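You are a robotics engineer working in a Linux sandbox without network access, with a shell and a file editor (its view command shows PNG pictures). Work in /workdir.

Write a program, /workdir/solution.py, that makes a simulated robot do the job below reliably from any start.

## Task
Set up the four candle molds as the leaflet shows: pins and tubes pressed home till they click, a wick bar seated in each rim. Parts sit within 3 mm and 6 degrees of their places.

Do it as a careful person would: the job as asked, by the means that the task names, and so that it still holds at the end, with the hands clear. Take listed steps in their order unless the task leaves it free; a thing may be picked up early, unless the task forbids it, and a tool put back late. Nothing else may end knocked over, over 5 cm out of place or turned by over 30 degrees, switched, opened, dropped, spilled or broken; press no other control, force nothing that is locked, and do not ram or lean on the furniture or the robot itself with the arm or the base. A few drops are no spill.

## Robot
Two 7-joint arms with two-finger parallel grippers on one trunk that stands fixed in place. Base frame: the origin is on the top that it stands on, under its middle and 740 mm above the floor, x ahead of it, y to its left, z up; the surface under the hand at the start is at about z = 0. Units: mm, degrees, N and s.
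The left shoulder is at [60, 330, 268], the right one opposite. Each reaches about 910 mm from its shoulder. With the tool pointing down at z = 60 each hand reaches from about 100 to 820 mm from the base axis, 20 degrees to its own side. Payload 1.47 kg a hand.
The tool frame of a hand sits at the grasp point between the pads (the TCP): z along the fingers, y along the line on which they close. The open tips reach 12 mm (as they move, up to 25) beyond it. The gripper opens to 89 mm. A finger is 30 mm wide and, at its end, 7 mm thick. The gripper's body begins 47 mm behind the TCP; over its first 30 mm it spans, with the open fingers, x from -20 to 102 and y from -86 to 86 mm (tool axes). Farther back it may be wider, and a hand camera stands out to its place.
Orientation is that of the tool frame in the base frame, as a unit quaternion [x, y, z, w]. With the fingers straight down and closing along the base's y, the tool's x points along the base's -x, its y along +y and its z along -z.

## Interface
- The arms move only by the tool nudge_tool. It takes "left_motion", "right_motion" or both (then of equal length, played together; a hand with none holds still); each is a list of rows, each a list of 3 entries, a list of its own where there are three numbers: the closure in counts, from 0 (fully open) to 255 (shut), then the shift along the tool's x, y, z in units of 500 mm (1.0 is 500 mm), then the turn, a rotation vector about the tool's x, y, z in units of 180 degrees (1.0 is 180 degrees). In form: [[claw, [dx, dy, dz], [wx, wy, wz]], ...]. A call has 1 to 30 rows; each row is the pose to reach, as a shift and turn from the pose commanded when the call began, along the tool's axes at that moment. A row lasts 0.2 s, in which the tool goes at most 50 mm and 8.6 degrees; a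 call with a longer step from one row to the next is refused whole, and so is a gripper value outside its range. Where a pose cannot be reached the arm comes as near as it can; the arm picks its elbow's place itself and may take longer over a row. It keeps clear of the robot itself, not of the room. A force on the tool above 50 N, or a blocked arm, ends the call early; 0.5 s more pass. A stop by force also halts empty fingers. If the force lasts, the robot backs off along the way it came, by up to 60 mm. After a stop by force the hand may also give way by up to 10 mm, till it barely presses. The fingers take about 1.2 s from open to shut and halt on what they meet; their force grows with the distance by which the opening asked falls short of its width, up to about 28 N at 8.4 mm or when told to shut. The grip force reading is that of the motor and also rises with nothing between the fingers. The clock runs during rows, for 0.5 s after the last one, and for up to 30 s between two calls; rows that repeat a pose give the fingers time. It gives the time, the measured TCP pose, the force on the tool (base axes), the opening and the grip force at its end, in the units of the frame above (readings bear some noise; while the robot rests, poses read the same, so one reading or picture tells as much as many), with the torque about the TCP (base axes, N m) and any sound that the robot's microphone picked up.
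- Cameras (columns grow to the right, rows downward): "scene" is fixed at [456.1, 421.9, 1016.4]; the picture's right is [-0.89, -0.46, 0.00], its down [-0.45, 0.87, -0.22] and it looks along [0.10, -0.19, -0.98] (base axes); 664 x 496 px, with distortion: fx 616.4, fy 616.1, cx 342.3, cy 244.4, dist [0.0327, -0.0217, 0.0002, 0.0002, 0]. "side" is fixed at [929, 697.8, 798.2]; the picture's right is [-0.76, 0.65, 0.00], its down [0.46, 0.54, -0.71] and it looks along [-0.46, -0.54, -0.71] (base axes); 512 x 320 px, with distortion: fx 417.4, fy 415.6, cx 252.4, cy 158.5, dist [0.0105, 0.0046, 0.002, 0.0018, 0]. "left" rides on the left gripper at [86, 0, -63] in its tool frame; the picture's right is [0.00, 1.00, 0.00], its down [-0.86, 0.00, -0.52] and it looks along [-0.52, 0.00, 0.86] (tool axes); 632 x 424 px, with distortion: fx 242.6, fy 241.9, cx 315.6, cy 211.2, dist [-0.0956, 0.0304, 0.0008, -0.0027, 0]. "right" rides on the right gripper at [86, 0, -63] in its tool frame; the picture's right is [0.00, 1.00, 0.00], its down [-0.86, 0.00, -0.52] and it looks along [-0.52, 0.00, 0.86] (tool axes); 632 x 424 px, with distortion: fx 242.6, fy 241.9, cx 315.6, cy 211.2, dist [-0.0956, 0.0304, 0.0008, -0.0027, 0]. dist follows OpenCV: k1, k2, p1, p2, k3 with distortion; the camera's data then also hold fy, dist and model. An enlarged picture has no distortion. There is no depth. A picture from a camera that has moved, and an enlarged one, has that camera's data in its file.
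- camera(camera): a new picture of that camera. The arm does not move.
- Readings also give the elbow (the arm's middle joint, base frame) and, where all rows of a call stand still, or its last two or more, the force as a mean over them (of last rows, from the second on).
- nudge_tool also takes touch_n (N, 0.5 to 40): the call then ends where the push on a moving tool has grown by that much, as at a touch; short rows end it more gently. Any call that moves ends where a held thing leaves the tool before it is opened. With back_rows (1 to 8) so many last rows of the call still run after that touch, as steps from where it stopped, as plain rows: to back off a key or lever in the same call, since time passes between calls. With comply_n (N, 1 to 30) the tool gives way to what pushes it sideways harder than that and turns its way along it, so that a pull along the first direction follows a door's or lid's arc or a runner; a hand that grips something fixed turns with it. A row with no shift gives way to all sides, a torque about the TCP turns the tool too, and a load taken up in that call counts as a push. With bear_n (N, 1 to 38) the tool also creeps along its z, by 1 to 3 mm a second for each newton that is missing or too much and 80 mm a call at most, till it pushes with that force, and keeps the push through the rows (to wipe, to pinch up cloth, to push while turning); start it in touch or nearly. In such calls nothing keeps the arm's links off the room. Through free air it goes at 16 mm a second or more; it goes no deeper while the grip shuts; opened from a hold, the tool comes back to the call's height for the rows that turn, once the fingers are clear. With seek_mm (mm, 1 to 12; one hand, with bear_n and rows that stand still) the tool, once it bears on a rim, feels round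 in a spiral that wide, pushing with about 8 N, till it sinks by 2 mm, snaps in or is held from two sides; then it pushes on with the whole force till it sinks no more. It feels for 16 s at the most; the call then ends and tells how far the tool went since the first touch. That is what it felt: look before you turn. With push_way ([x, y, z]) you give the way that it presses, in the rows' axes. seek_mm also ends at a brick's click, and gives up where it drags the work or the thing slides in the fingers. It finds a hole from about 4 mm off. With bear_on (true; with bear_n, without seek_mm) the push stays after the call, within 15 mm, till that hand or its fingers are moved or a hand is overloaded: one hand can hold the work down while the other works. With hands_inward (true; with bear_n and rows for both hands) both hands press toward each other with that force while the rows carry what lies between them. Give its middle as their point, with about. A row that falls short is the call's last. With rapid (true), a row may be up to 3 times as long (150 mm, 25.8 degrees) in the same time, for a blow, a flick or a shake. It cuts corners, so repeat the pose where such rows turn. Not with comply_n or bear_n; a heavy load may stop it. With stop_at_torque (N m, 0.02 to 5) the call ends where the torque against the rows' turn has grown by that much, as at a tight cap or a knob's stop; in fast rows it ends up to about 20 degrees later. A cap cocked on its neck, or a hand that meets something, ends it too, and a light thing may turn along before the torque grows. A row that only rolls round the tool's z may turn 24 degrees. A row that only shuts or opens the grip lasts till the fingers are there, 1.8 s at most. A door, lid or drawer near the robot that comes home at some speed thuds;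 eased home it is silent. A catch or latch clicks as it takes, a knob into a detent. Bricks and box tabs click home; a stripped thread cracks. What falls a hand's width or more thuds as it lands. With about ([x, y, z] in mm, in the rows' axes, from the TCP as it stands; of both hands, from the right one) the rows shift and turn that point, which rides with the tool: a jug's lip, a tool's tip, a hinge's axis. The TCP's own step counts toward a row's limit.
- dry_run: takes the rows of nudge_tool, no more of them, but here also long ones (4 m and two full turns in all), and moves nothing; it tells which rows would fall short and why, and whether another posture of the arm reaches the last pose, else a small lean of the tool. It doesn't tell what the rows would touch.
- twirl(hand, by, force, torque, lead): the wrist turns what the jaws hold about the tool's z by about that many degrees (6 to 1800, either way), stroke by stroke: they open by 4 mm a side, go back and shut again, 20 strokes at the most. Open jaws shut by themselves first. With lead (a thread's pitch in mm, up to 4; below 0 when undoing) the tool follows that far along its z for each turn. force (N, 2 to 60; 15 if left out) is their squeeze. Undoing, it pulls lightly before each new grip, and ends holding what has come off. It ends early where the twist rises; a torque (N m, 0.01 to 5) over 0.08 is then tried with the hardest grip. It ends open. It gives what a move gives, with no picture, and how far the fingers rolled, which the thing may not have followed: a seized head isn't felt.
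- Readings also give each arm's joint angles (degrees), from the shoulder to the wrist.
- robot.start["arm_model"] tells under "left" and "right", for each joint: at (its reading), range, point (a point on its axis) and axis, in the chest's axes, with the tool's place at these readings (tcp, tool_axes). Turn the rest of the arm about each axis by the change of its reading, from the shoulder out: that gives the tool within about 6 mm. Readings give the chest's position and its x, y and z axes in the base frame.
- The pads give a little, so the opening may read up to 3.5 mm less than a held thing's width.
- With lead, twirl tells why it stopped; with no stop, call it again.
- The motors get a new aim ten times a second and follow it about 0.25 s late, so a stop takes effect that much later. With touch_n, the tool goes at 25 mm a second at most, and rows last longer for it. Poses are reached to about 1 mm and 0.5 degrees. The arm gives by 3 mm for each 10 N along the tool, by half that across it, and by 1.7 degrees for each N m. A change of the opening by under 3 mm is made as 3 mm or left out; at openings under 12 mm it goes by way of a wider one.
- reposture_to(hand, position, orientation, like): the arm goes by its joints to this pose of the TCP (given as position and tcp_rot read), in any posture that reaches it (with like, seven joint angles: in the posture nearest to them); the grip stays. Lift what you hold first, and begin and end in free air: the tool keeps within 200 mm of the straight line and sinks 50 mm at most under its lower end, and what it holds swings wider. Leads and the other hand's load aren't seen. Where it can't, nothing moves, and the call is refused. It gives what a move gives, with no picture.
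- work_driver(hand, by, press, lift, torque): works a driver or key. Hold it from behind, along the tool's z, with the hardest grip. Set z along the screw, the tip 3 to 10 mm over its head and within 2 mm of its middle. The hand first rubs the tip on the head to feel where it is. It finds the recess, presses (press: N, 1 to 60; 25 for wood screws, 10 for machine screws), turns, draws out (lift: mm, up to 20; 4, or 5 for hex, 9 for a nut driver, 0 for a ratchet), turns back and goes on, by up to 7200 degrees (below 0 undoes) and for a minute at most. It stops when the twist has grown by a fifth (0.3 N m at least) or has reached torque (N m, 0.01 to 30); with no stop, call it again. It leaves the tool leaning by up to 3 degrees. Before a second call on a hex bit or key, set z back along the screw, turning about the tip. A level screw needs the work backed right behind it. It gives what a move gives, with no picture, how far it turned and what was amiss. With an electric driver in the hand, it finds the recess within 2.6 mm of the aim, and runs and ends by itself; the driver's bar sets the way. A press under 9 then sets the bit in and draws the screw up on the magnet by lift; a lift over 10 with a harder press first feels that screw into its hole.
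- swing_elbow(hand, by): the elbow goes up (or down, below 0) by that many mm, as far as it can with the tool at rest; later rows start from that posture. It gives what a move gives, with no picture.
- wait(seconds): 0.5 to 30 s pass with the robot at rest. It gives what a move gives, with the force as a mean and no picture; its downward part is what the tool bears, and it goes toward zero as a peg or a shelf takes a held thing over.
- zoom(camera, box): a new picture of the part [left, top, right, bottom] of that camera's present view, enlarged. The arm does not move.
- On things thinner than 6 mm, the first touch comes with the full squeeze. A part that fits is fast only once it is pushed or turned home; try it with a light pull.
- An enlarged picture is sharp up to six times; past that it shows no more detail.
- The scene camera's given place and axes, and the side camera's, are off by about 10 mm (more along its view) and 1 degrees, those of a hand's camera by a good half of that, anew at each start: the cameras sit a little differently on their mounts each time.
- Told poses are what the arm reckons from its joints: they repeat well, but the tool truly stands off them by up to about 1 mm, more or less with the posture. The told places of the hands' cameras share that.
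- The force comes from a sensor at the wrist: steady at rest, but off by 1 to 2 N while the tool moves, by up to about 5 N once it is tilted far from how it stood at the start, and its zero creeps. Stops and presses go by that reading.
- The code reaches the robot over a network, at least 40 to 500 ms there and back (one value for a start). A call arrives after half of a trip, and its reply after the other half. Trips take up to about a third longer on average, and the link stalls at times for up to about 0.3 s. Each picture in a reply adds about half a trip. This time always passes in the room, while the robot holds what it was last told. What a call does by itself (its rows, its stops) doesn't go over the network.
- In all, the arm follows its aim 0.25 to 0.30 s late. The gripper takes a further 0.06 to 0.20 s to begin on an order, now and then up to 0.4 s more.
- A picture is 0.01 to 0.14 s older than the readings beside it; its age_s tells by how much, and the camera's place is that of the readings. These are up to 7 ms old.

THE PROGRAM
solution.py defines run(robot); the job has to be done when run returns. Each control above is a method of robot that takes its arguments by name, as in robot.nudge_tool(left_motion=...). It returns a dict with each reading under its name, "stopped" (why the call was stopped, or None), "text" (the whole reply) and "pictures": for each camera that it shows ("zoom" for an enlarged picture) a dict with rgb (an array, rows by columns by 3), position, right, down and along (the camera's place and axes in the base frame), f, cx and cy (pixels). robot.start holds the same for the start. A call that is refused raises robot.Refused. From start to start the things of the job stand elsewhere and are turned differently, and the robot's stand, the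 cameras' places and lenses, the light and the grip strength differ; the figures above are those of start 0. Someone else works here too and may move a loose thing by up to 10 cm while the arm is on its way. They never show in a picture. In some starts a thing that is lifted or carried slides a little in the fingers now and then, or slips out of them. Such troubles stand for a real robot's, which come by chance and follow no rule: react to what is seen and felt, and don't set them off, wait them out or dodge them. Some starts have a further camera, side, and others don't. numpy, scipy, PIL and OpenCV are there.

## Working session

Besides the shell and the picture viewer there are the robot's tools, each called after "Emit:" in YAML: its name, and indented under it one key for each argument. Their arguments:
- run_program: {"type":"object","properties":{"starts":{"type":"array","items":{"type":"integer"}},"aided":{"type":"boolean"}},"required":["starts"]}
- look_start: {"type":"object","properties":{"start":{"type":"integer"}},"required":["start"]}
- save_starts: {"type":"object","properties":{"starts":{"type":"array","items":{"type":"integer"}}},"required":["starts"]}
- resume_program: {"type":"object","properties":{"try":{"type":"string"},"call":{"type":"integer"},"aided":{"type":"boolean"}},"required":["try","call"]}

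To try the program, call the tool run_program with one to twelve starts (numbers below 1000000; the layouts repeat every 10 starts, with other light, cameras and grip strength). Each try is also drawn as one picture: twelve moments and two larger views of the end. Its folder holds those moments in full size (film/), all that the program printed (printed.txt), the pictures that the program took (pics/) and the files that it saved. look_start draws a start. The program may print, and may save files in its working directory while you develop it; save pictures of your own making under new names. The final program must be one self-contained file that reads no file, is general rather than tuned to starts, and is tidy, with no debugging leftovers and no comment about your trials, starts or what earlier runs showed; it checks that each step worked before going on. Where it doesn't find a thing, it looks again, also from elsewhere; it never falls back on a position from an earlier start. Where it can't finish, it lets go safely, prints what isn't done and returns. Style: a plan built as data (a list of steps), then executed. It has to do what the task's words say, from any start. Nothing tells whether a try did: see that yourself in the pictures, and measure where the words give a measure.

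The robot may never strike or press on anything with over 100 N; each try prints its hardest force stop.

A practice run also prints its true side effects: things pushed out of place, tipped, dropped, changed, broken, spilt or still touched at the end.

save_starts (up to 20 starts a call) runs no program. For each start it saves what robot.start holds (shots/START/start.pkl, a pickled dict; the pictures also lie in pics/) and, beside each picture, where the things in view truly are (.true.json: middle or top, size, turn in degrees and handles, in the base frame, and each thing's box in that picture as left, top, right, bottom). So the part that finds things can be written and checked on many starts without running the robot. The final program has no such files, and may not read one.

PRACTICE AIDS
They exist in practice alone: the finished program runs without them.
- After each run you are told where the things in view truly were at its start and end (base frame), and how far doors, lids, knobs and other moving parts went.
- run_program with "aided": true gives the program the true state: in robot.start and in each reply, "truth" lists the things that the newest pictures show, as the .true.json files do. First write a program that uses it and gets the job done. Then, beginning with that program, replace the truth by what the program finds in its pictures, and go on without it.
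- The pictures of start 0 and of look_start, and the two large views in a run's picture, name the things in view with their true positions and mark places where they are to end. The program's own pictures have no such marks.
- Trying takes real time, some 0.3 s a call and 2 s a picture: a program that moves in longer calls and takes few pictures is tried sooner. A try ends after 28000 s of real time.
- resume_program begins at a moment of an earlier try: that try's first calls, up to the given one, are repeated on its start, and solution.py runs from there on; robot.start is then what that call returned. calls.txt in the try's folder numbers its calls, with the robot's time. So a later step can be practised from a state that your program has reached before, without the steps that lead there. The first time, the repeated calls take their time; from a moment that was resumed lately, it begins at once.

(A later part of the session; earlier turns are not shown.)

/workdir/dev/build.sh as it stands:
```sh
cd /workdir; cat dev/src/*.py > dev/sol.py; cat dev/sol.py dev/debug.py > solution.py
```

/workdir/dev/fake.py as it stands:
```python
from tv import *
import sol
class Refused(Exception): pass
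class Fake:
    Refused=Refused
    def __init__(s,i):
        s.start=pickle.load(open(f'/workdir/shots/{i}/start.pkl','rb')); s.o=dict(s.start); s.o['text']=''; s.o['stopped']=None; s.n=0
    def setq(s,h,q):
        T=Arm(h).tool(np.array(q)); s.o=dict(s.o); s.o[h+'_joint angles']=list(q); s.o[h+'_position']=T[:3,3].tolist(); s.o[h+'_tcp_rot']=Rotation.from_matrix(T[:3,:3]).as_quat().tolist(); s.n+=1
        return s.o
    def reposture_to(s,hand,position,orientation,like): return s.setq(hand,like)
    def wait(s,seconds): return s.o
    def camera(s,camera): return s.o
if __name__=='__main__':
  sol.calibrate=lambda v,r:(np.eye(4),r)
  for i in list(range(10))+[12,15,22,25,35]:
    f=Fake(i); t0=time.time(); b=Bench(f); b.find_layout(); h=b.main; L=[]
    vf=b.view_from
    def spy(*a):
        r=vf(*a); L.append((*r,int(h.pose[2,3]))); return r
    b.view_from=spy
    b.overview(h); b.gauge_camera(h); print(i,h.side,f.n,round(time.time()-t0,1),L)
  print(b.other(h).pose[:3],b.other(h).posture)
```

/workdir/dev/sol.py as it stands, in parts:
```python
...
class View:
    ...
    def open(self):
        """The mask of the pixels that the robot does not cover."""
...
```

View /workdir/runs/036_start109/film.png

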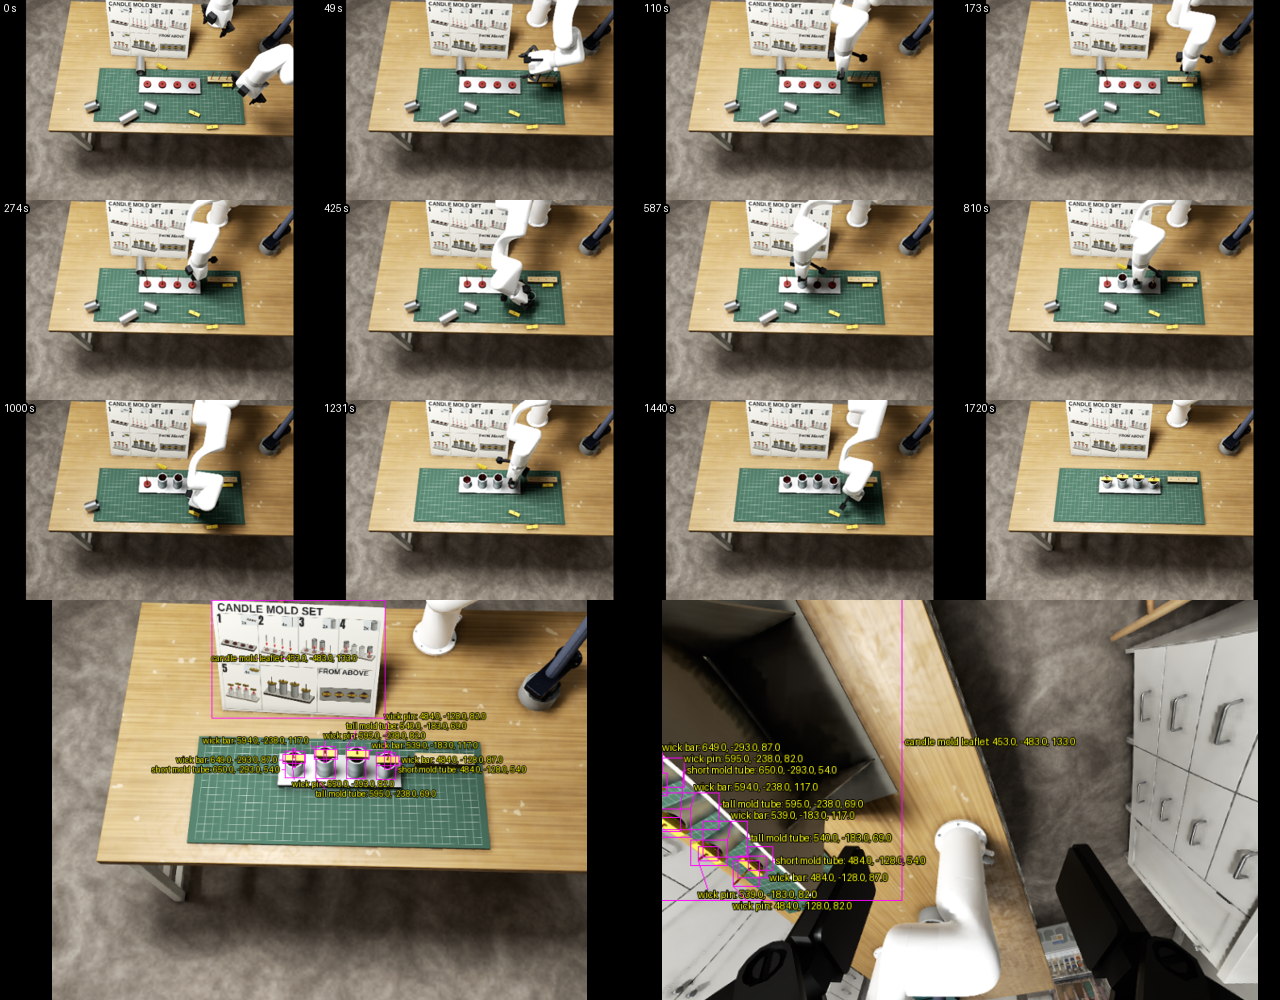

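```bash
cd /workdir; cmp solution.py runs/036_start109/solution.py && echo same; for d in runs/036_*; do echo "$d: $(awk '$4=="camera"{printf "%s(%ds) ", $1, $2}' $d/calls.txt | cut -d' ' -f11-)"; done; ls runs/036_start109/pics | head -30; ls runs/036_start109/pics | wc -l; awk '{print $4,$5,$6,$7}' runs/036_*/calls.txt | sort | uniq -c
python - <<'E'
import cv2, glob, numpy as np
ims=[]
for d in sorted(glob.glob('runs/036_*')):
    f=sorted(glob.glob(d+'/film/*.png'))[-1]; im=cv2.imread(f); print(d, im.shape)
    h,w=im.shape[:2]
    im=cv2.resize(im,(520,int(520*h/w)),interpolation=cv2.INTER_AREA); cv2.putText(im,d[-3:],(5,25),0,0.8,(0,0,255),2); ims.append(im)
H=max(i.shape[0] for i in ims); ims=[np.pad(i,((0,H-i.shape[0]),(0,0),(0,0))) for i in ims]+[np.zeros((H,520,3),'u1')]*2
cv2.imwrite('dev/ends036.png',np.vstack([np.hstack(ims[i:i+3]) for i in range(0,12,3)]))
E
```

```text
same
runs/036_start100: 694(1063s) 701(1073s) 
runs/036_start101: 232(402s) 237(409s) 869(1456s) 874(1462s) 
runs/036_start102: 519(815s) 523(820s) 788(1240s) 792(1245s) 
runs/036_start103: 291(479s) 296(486s) 300(495s) 305(502s) 308(513s) 313(521s) 678(1110s) 682(1115s) 
runs/036_start104: 812(1278s) 819(1287s) 
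runs/036_start105: 117(203s) 125(214s) 620(980s) 624(985s) 710(1119s) 715(1125s) 
runs/036_start106: 695(1083s) 701(1091s) 
runs/036_start107: 771(1475s) 775(1481s) 
runs/036_start108: 626(1136s) 634(1150s) 
runs/036_start109: 923(1633s) 927(1639s) 963(1704s) 967(1710s) 
000_left.json
000_left.png
000_right.json
000_right.png
000_scene.json
000_scene.png
000_side.json
000_side.png
011_right.json
011_right.png
015_right.json
015_right.png
018_right.json
018_right.png
024_right.json
024_right.png
032_right.json
032_right.png
042_right.json
042_right.png
048_right.json
048_right.png
059_right.json
059_right.png
062_right.json
062_right.png
066_right.json
066_right.png
072_zoom.json
072_zoom.png
222
    136 camera   
   4149 nudge_tool   
   1880 reposture_to   
    835 wait   
    699 zoom   
runs/036_start100 (400, 640, 3)
runs/036_start101 (400, 640, 3)
runs/036_start102 (400, 640, 3)
runs/036_start103 (400, 640, 3)
runs/036_start104 (400, 640, 3)
runs/036_start105 (400, 640, 3)
runs/036_start106 (400, 640, 3)
runs/036_start107 (400, 640, 3)
runs/036_start108 (400, 640, 3)
runs/036_start109 (400, 640, 3)
```

View /workdir/dev/ends036.png

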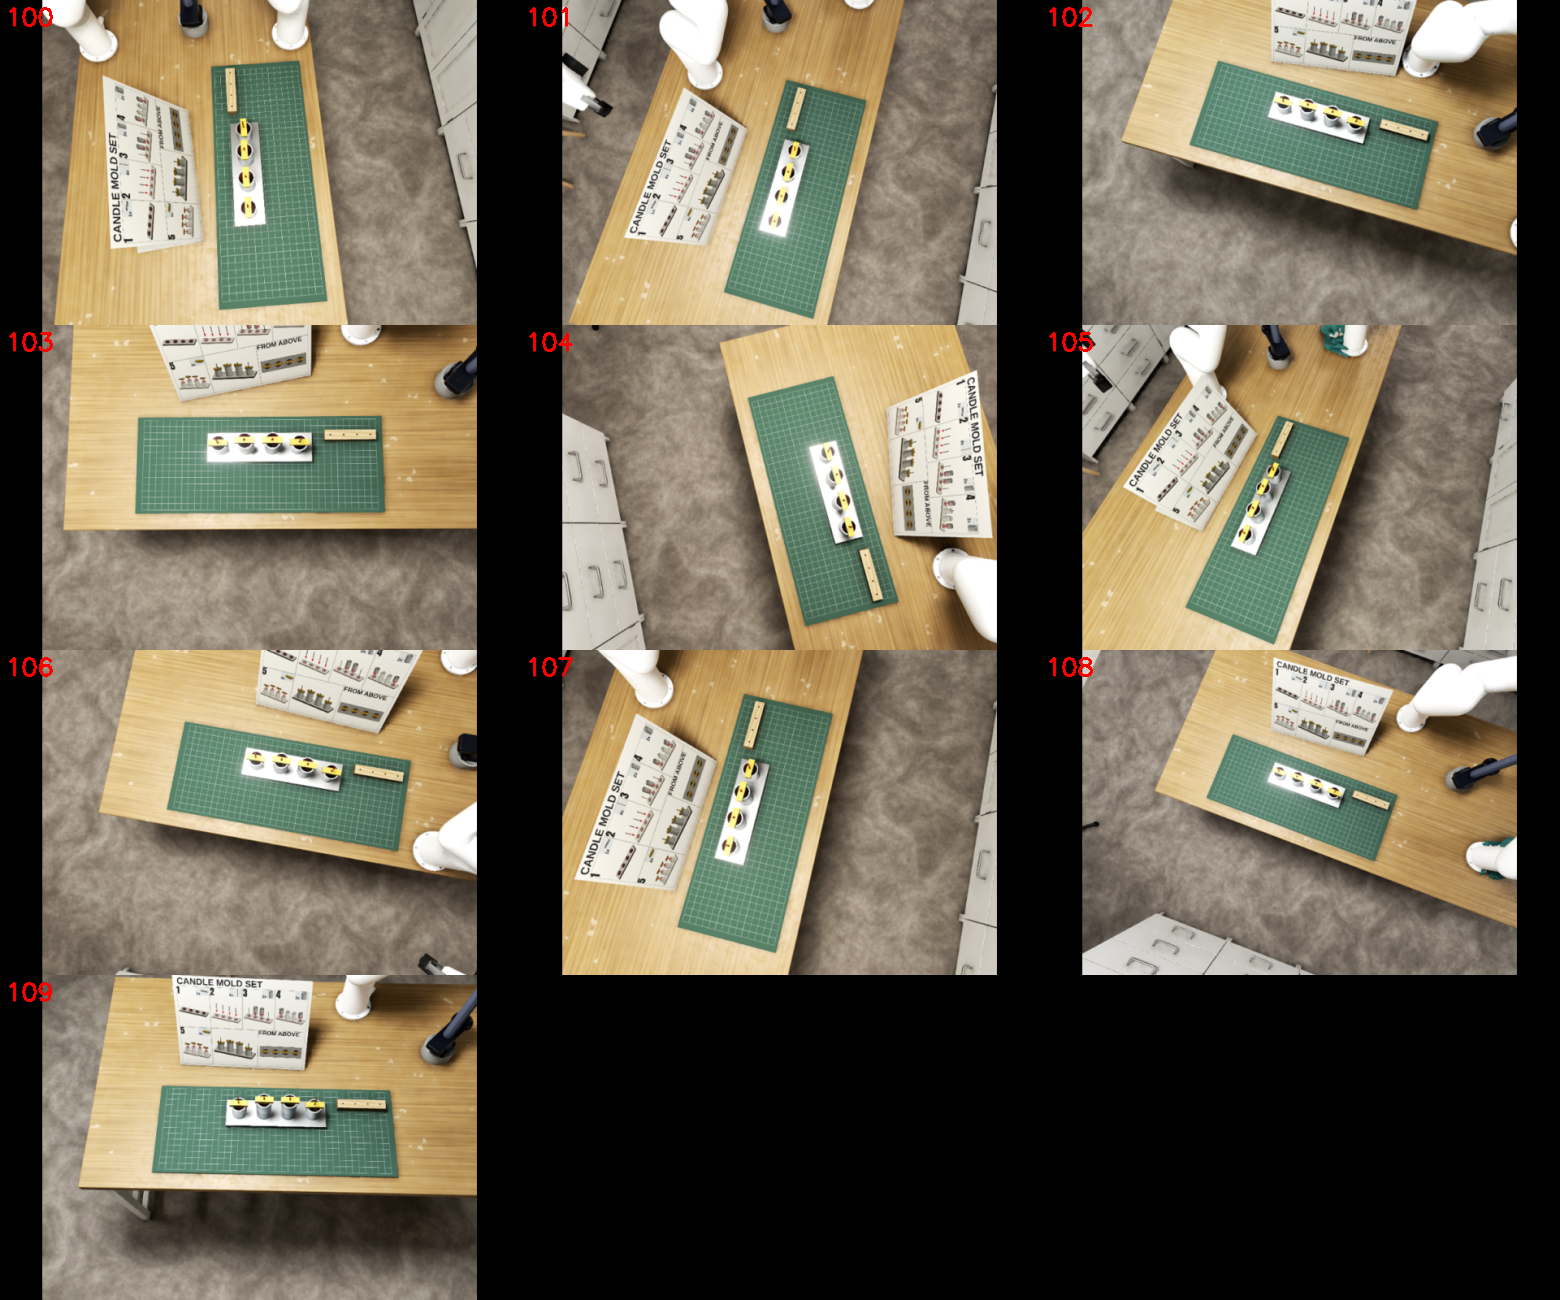

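```bash
cd /workdir; python - <<'E'
import cv2, glob, numpy as np, os
ev=[(101,232),(102,519),(103,291),(105,117),(105,620),(109,923)]
rows=[]
for s,c in ev:
    d=f'runs/036_start{s}'
    L=open(d+'/calls.txt').read().splitlines()
    print(s, ' '.join(l.split()[0]+l.split()[3][:3] for l in L[c-26:c]))
    P=sorted(p for p in glob.glob(d+'/pics/*.png') if not os.path.basename(p).startswith('000'))
    n=[int(os.path.basename(p).split('_')[0]) for p in P]
    i=min(range(len(n)),key=lambda k:abs(n[k]-c))
    row=[]
    for p in P[i-3:i+2]:
        im=cv2.resize(cv2.imread(p),(380,255),interpolation=cv2.INTER_AREA); cv2.putText(im,f'{s} {os.path.basename(p)[:-4]}',(5,20),0,0.6,(0,0,255),2); row.append(im)
    rows.append(np.hstack(row))
cv2.imwrite('dev/ev036.png',np.vstack(rows))
E
```

```text
101 207nud 208nud 209nud 210nud 211nud 212nud 213nud 214nud 215rep 216rep 217rep 218rep 219rep 220rep 221nud 222wai 223zoo 224rep 225nud 226wai 227zoo 228nud 229rep 230rep 231wai 232cam
102 494zoo 495nud 496nud 497nud 498nud 499nud 500wai 501zoo 502rep 503rep 504rep 505rep 506nud 507wai 508zoo 509nud 510nud 511nud 512nud 513nud 514rep 515rep 516rep 517nud 518wai 519cam
103 266nud 267nud 268nud 269nud 270nud 271nud 272nud 273nud 274nud 275nud 276nud 277nud 278rep 279rep 280rep 281rep 282rep 283rep 284nud 285wai 286zoo 287nud 288rep 289nud 290wai 291cam
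105 92nud 93nud 94nud 95nud 96wai 97zoo 98rep 99rep 100rep 101nud 102wai 103zoo 104nud 105nud 106nud 107nud 108nud 109nud 110rep 111rep 112rep 113rep 114rep 115nud 116wai 117cam
105 595nud 596nud 597nud 598nud 599nud 600nud 601nud 602nud 603wai 604zoo 605rep 606rep 607rep 608nud 609wai 610zoo 611nud 612nud 613nud 614nud 615nud 616nud 617rep 618nud 619wai 620cam
109 898nud 899wai 900zoo 901nud 902nud 903nud 904nud 905nud 906nud 907nud 908nud 909wai 910zoo 911rep 912rep 913rep 914rep 915nud 916wai 917zoo 918nud 919rep 920rep 921nud 922wai 923cam
```

View /workdir/dev/ev036.png

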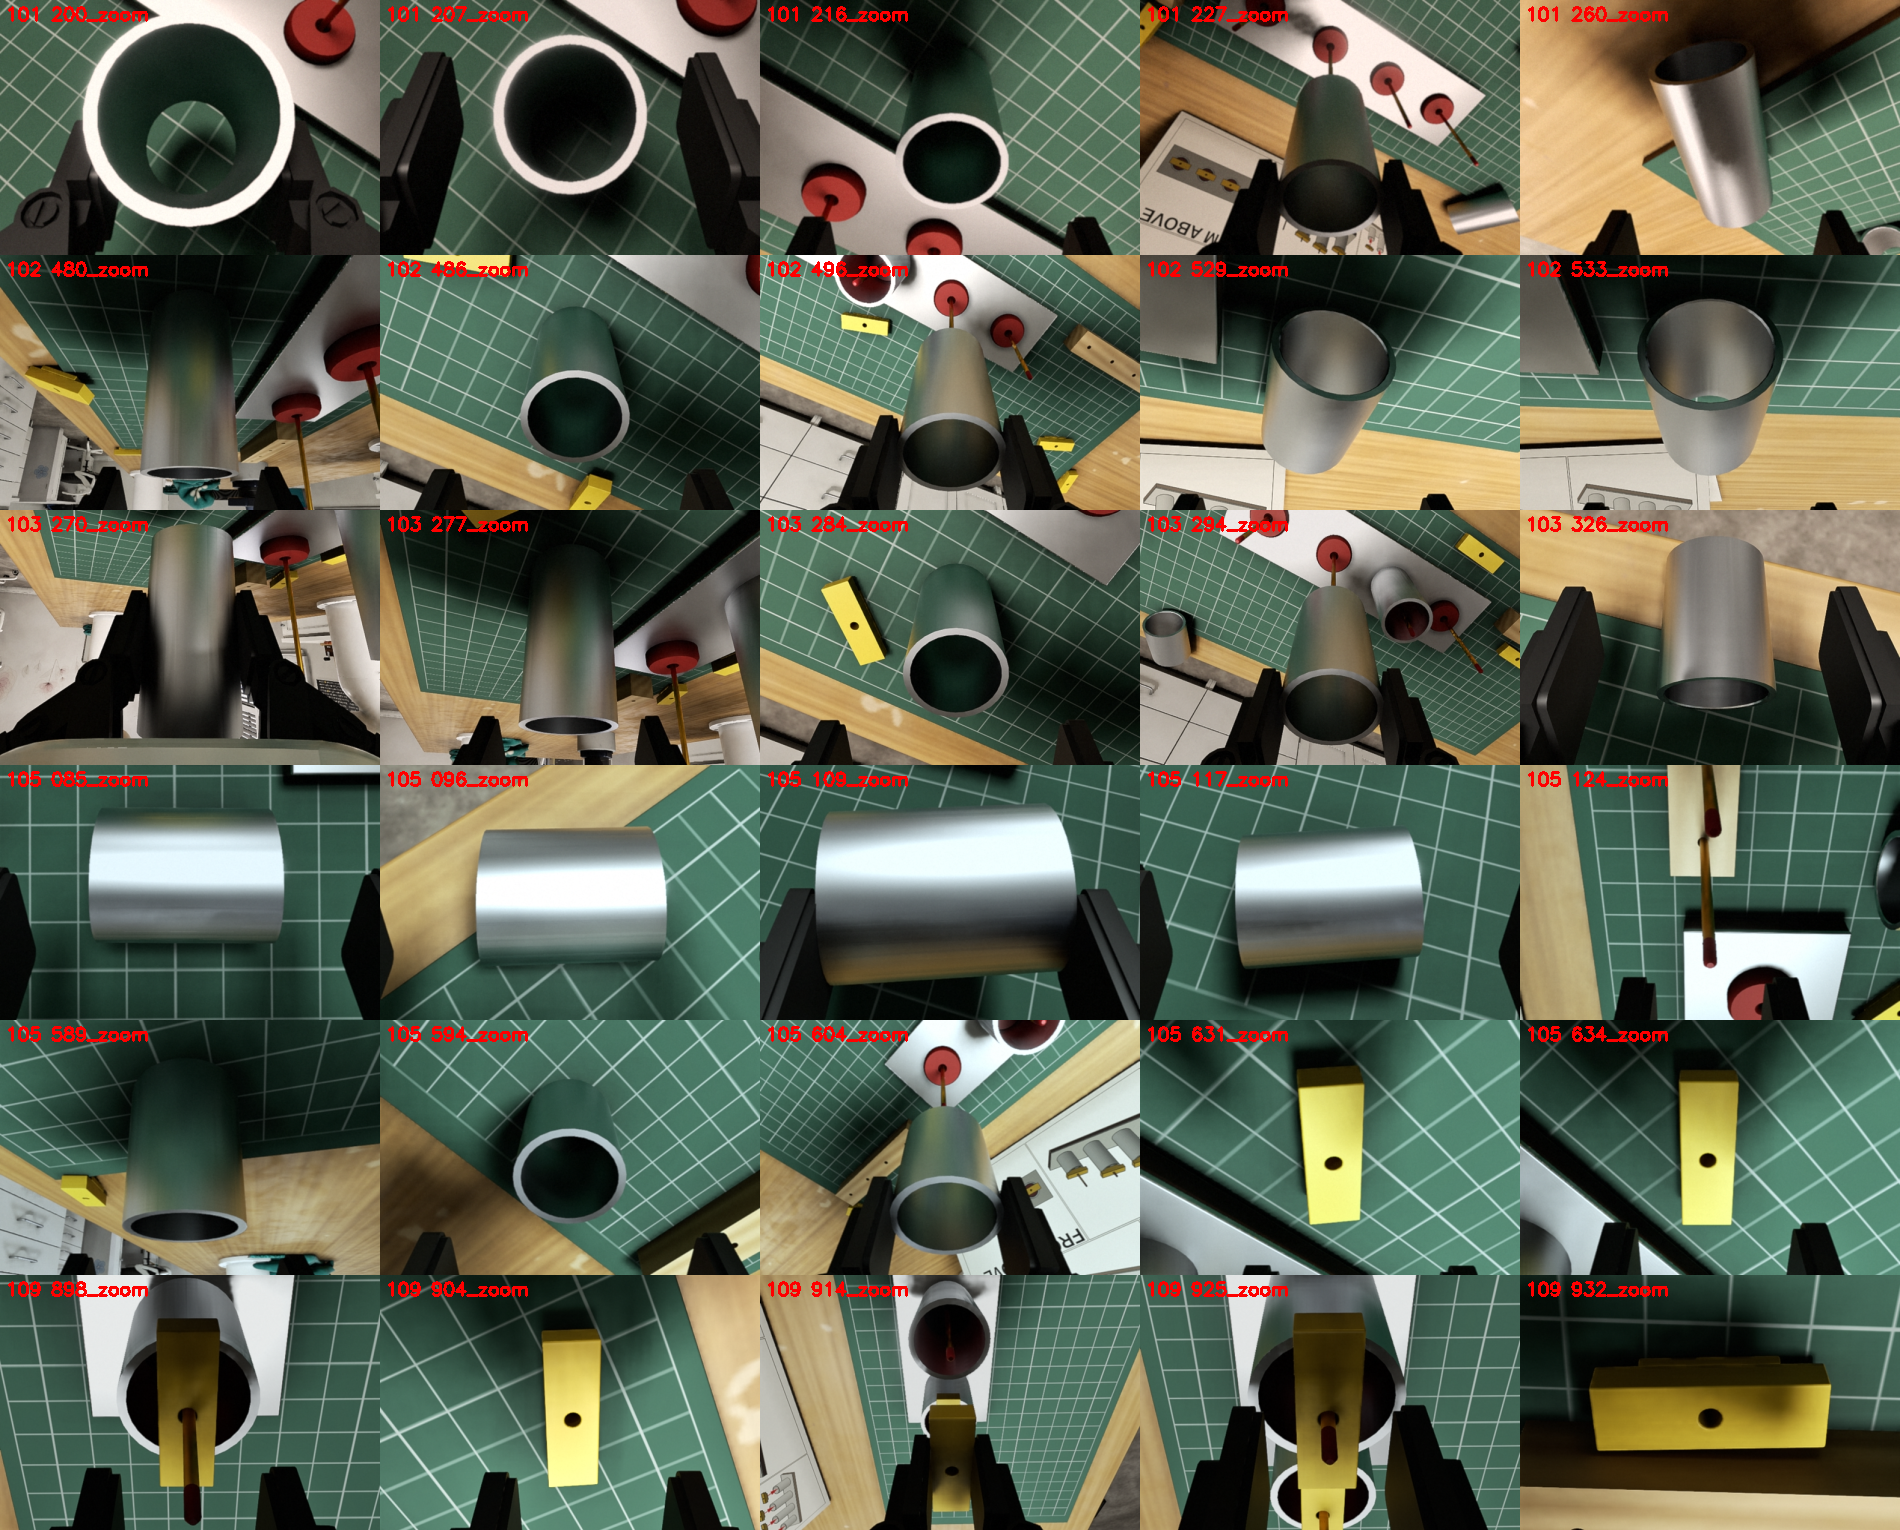

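```bash
cd /workdir; python - <<'E'
import cv2, glob, numpy as np, os
ev=[(101,232),(102,519),(103,291),(105,117),(105,620),(109,923)]
rows=[]
for s,c in ev:
    d=f'runs/036_start{s}'
    L=[l.split() for l in open(d+'/calls.txt').read().splitlines()]
    C=[int(l[0]) for l in L if l[3] in('camera','zoom')]
    P=sorted((p for p in glob.glob(d+'/pics/*.png') if not os.path.basename(p).startswith('000')),key=lambda p:int(os.path.basename(p).split('_')[0]))
    print(s,len(C),len(P))
    i=C.index(c); row=[]
    for k in range(i-2,i+3):
        im=cv2.resize(cv2.imread(P[k]),(380,255),interpolation=cv2.INTER_AREA); cv2.putText(im,f'{s} call {C[k]}',(5,20),0,0.6,(0,0,255),2); row.append(im)
    rows.append(np.hstack(row))
cv2.imwrite('dev/ev036b.png',np.vstack(rows))
E
```

```text
101 97 97
102 85 85
103 76 76
105 78 78
105 78 78
109 107 107
```

View /workdir/dev/ev036b.png

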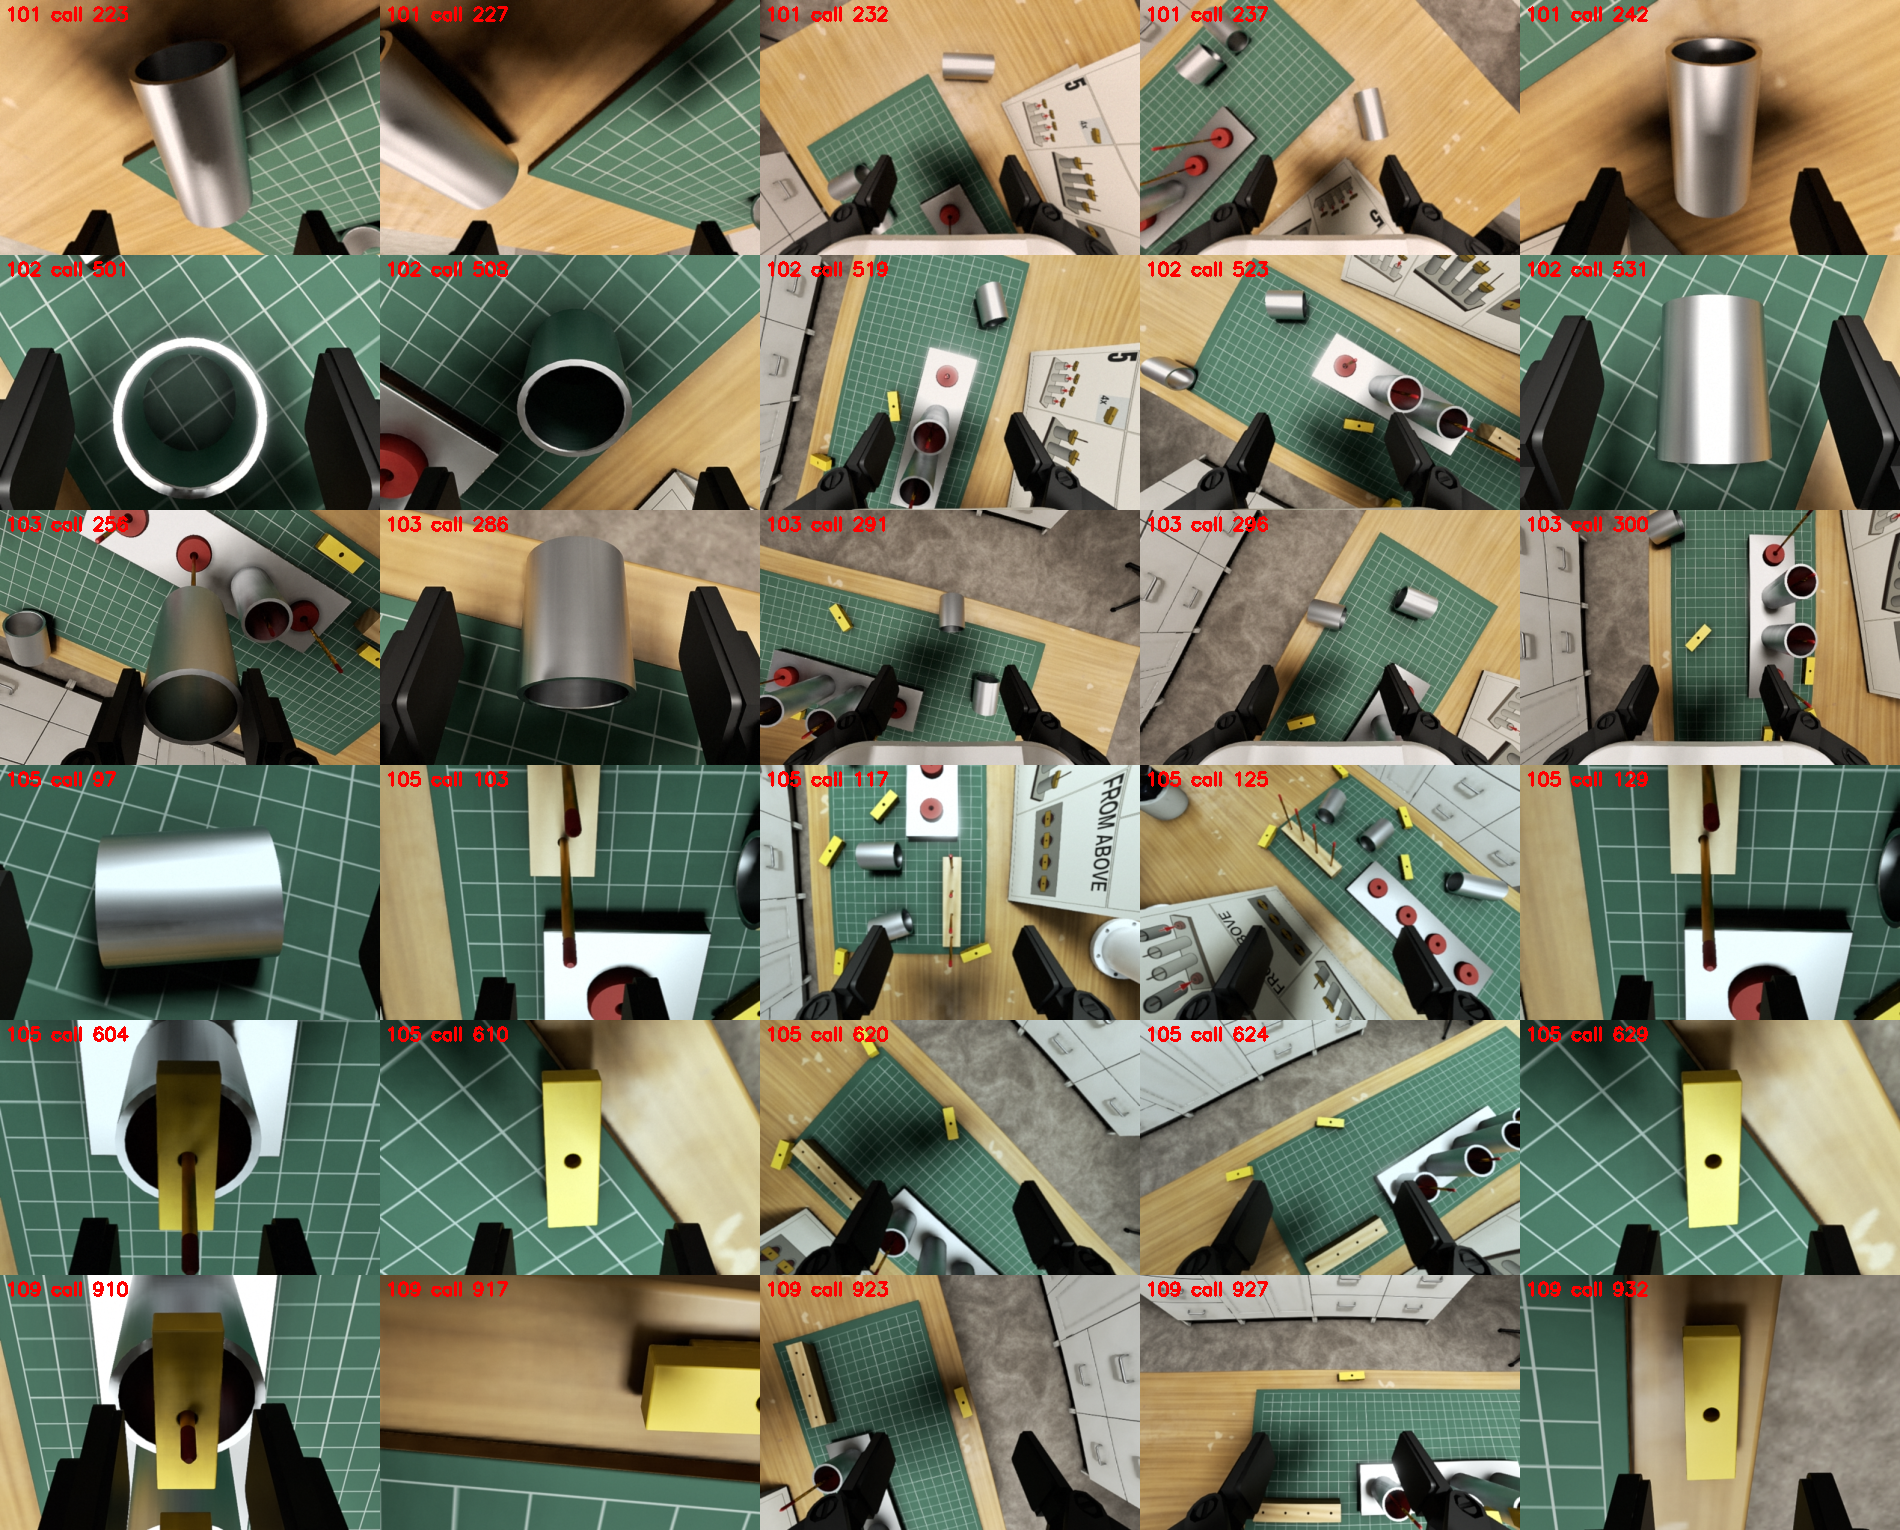

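```bash
cd /workdir; cp solution.py dev/final_036.py; sh dev/build.sh; cat dev/lg.sh; cat dev/off.py | head -60
```

```text
grep -v '^  \.' /workdir/runs/$1/log.txt | grep -v -E "${2:-^(claim|grasp|put|board)}" | sed -e 's/  */ /g' | cut -c1-${3:-150}
from fake import *
sol.log=lambda *a:None
def bench(i,built=0):
    f=Fake(i); j=Job(f); T=truthof(i); one=lambda n:[t for t in T if t['name']==n][0]
    at=lambda t,z=0:shift(*t['centre'][:2],z)@turn('z',t['yaw'])
    r,b,l=one('mold rack'),one('work board'),one('candle mold leaflet')
    R=at(r); 
    if (inverse(R)@at(b))[1,3]<0: R=R@turn('z',180)
    L=at(l)
    if (inverse(L)@R)[1,3]<0: L=L@turn('z',180)
    j.rack,j.board,j.leaflet=Thing(RACK,R),Thing(BOARD,R@shift(y=50)),Thing(LEAFLET,L)
    j.main=min(j.hands,key=lambda h:norm(h.arm.shoulder-R[:3,3])); j.unseen=[]; j.charted=True; j.parts=[]
    for t in T:
        n=t['name']; P=at(t,t['centre'][2])
        if 'pin' in n: j.parts.append(Thing(PIN,P))
        if 'tube' in n: j.parts.append(Thing(TALL if 'tall' in n else SHORT,P@turn('x',90)))
        if 'bar' in n: j.parts.append(Thing(BAR,P@turn('x',t['tilt'])))
    for n,P in pickle.load(open('/workdir/dev/fitted.pkl','rb'))[i%10]:
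        p=min(j.parts,key=lambda p:norm(p.middle-P[:3,3]))
        if p.shape.name==n and norm(p.middle-P[:3,3])<12 and (p.shape is BAR and lean(p.pose[:3,2])>1 or p.shape is not BAR and p.middle[2]<30.5): p.pose=P
    for h in j.hands:
        h.calibrated=True; f.setq(h.side,np.array([65*h.arm.outward,-35,0,125,0,90,0])*h.arm.signs)
    j.link.readings=f.o
    for shape,slots in [(PIN,(0,1,2,3)),(TALL,(1,2)),(SHORT,(0,3))][:built]:
        for p,s in zip(j.loose(shape),slots): p.pose=j.seat(shape,s); p.slot=s
    return j
```

Emit:
run_program:
  starts: [103,105]
  aided: true

```text
start 103: the program ran to its end; ended at 1072 s after 670 calls; force stops 0; side effects: none; picture: runs/037_start103/film.png
truly, at the start (base frame, mm): wick bar middle [433.0, -262.0, 15.0], turned 133.0 degrees; wick bar middle [385.0, -98.0, 15.0], turned 132.0 degrees; wick bar middle [344.0, -196.0, 15.0], turned 157.0 degrees; wick bar middle [641.0, -151.0, 15.0], turned -88.0 degrees; wick pin middle [391.0, -153.0, 66.0], turned 135.0 degrees; short mold tube middle [816.0, -424.0, 31.0], turned -35.0 degrees; wick pin middle [363.0, -125.0, 66.0], turned 135.0 degrees; tall mold tube middle [919.0, -318.0, 28.0], turned -70.0 degrees; wick pin middle [335.0, -97.0, 66.0], turned 135.0 degrees; tall mold tube middle [718.0, -551.0, 31.0], turned 178.0 degrees; wick pin middle [306.0, -68.0, 66.0], turned 135.0 degrees; short mold tube middle [832.0, -265.0, 31.0], turned 149.0 degrees; candle mold leaflet middle [408.0, -528.0, 133.0], turned 146.0 degrees; mold rack middle [567.0, -282.0, 22.0], turned 135.0 degrees; work board middle [602.0, -246.0, 17.0], turned 135.0 degrees
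truly, at the end (base frame, mm): wick bar middle [596.0, -310.0, 117.0], turned 135.0 degrees; wick bar middle [484.0, -200.0, 87.0], turned 134.0 degrees; wick bar middle [539.0, -255.0, 117.0], turned 135.0 degrees; wick bar middle [651.0, -364.0, 87.0], turned -45.0 degrees; wick pin middle [650.0, -365.0, 82.0], turned 135.0 degrees; short mold tube middle [650.0, -365.0, 54.0], turned -49.0 degrees; wick pin middle [595.0, -310.0, 82.0], turned 135.0 degrees; tall mold tube middle [595.0, -310.0, 69.0], turned -86.0 degrees; wick pin middle [540.0, -255.0, 82.0], turned 135.0 degrees; tall mold tube middle [540.0, -255.0, 69.0], turned -130.0 degrees; wick pin middle [484.0, -200.0, 82.0], turned 135.0 degrees; short mold tube middle [484.0, -200.0, 54.0], turned -76.0 degrees; candle mold leaflet middle [408.0, -528.0, 133.0], turned 146.0 degrees
All four molds are set up.

start 105: the program ran to its end; ended at 1162 s after 760 calls; force stops 0; side effects: none; picture: runs/037_start105/film.png
truly, at the start (base frame, mm): wick bar middle [605.0, -55.0, 15.0], turned -80.0 degrees; wick bar middle [283.0, -112.0, 15.0], turned -113.0 degrees; wick bar middle [591.0, -184.0, 15.0], turned 94.0 degrees; wick bar middle [451.0, 98.0, 9.0], turned 120.0 degrees; wick pin middle [427.0, -189.0, 66.0], turned 135.0 degrees; short mold tube middle [857.0, -451.0, 31.0], turned 155.0 degrees; wick pin middle [398.0, -160.0, 66.0], turned 135.0 degrees; tall mold tube middle [736.0, -551.0, 31.0], turned 179.0 degrees; wick pin middle [370.0, -132.0, 66.0], turned 135.0 degrees; tall mold tube middle [733.0, -229.0, 31.0], turned 78.0 degrees; wick pin middle [342.0, -104.0, 66.0], turned 135.0 degrees; short mold tube middle [915.0, -365.0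, 31.0], turned -169.0 degrees; candle mold leaflet middle [377.0, -446.0, 133.0], turned 132.0 degrees; mold rack middle [602.0, -317.0, 22.0], turned 135.0 degrees; work board middle [638.0, -282.0, 17.0], turned 135.0 degrees
truly, at the end (base frame, mm): wick bar middle [629.0, -344.0, 117.0], turned -45.0 degrees; wick bar middle [575.0, -289.0, 117.0], turned -45.0 degrees; wick bar middle [685.0, -400.0, 87.0], turned 135.0 degrees; wick bar middle [520.0, -234.0, 87.0], turned 135.0 degrees; wick pin middle [685.0, -399.0, 82.0], turned 135.0 degrees; short mold tube middle [685.0, -399.0, 54.0], turned -91.0 degrees; wick pin middle [630.0, -344.0, 82.0], turned 135.0 degrees; tall mold tube middle [630.0, -344.0, 69.0], turned 6.0 degrees; wick pin middle [575.0, -289.0, 82.0], turned 135.0 degrees; tall mold tube middle [575.0, -289.0, 69.0], turned -28.0 degrees; wick pin middle [520.0, -234.0, 82.0], turned 135.0 degrees; short mold tube middle [520.0, -234.0, 54.0], turned -175.0 degrees; candle mold leaflet middle [377.0, -446.0, 133.0], turned 132.0 degrees
All four molds are set up.
```

```bash
cd /workdir; for s in 103 105; do echo == $s; sh dev/lg.sh 037_start$s '^(grasp|put|board|  bear|touch|lowered|tip|in hand|mold|check|fill|down|gripped|=== STEP.* 0 call|FILLED|cornered)' 170 | grep -B3 -A10 SETBACK; grep -i "thud" runs/037_start$s/log.txt; done
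```

```text
== 103
== 105
locate tall tube [ 661.9 -234.5 52.9] y-7.5 t0.1 T[662.0, -236.0, 53.0] y8.0 t0 0.67 moved [ 0.1 -0.4 -1.3]
locate tall tube [ 661.9 -234.7 54.4] y68.6 t0.2 T[662.0, -236.0, 53.0] y8.0 t0 0.74 moved [ 0. -0.1 1.5]
locate tall tube [ 660.9 -235.4 55. ] y-145.0 t0.1 T[662.0, -236.0, 53.0] y8.0 t0 0.77 moved [-1. -0.7 0.6]
!!! SETBACK the part slipped out of the fingers
=== STEP fill ['tall tube', (1, 2)] 1 call 402
recheck short tube [ 524.4 -118.1 33.1] y-116.1 t90.3 T[524.0, -117.0, 32.0] y154.0 t90 0.51 [ 0.5 -0.3 1.6]
recheck wick bar [ 591. -184.1 16.8] y94.4 t1.6 T[591.0, -184.0, 15.0] y94.0 t0 0.88 [-0.5 0.2 0.7]
recheck wick bar [605. -55.8 15.8] y100.6 t5.3 T[605.0, -55.0, 15.0] y-80.0 t0 0.86 [-0.4 -0.6 1.5]
claim tall tube [ 661.1 -233.3 53.7] y-93.1 t0.3 T[662.0, -233.0, 53.0] y6.0 t0 0.84
locate tall tube [ 661.2 -233.9 54.7] y-70.8 t0.3 T[662.0, -233.0, 53.0] y6.0 t0 0.82 moved [ 0.1 -0.6 1. ]
locate short tube [ 523.4 -116.9 32.9] y-115.4 t90.0 T[524.0, -117.0, 32.0] y154.0 t90 0.65 moved [-0.4 0.9 1.4]
locate short tube [ 523.6 -117.5 38.2] y47.7 t0.4 T[523.0, -117.0, 38.0] y-110.0 t0 0.73 moved [-0. -0.3 0. ]
locate short tube [ 524. -117. 39.3] y24.2 t0.2 T[523.0, -117.0, 38.0] y-110.0 t0 0.8 moved [0.3 0.6 1.1]
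locate short tube [ 522.5 -117.9 39.6] y-79.3 t0.2 T[523.0, -117.0, 38.0] y-110.0 t0 0.83 moved [-1.5 -1. 0.3]
--
locate short tube [439.1 -33.6 38.3] y-15.0 t0.0 T[439.0, -33.0, 38.0] y-145.0 t0 0.72 moved [ 0.5 -0.7 0.1]
locate short tube [439.2 -32.8 39.2] y11.4 t0.1 T[439.0, -33.0, 38.0] y-145.0 t0 0.84 moved [0.1 0.8 0.9]
locate short tube [438. -33.4 39.6] y-74.4 t0.2 T[439.0, -33.0, 38.0] y-145.0 t0 0.83 moved [-1.3 -0.6 0.4]
!!! SETBACK the part slipped out of the fingers
=== STEP fill ['short tube', (0, 3)] 1 call 571
recheck wick bar [605.5 -55.3 13.9] y100.5 t6.3 T[605.0, -55.0, 15.0] y-80.0 t0 0.82 [ 0.1 -0.1 -0.3]
recheck wick bar [ 281.2 -111.9 13.3] y68.0 t5.9 T[283.0, -112.0, 15.0] y-113.0 t0 0.8 [-0.7 -0.4 -1.2]
recheck wick bar [451.6 97.9 8.1] y120.0 t9.1 T[451.0, 98.0, 9.0] y121.0 t7 0.85 [ 0.7 -0.7 0.6]
claim short tube [432.1 -31.9 38.2] y110.6 t0.0 T[432.0, -32.0, 38.0] y-145.0 t0 0.87
locate short tube [431.6 -31.1 39.2] y-131.6 t0.2 T[432.0, -32.0, 38.0] y-145.0 t0 0.82 moved [-0.5 0.8 1. ]
locate wick bar [ 591.7 -184.3 14.7] y94.7 t0.5 T[591.0, -184.0, 15.0] y94.0 t0 0.95 moved [ 0.3 -0.1 -1.3]
locate wick bar [605.6 -55.3 15.1] y100.6 t0.4 T[605.0, -55.0, 15.0] y-80.0 t0 0.89 moved [ 0.2 -0. 0.9]
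locate wick bar [ 283. -111.8 15.2] y67.1 t1.0 T[283.0, -112.0, 15.0] y-113.0 t0 0.93 moved [ 1.1 -0.3 0.7]
locate wick bar [451.8 96.8 7.5] y120.7 t7.4 T[451.0, 98.0, 9.0] y121.0 t7 0.83 moved [ 1. -1.7 -0. ]
```

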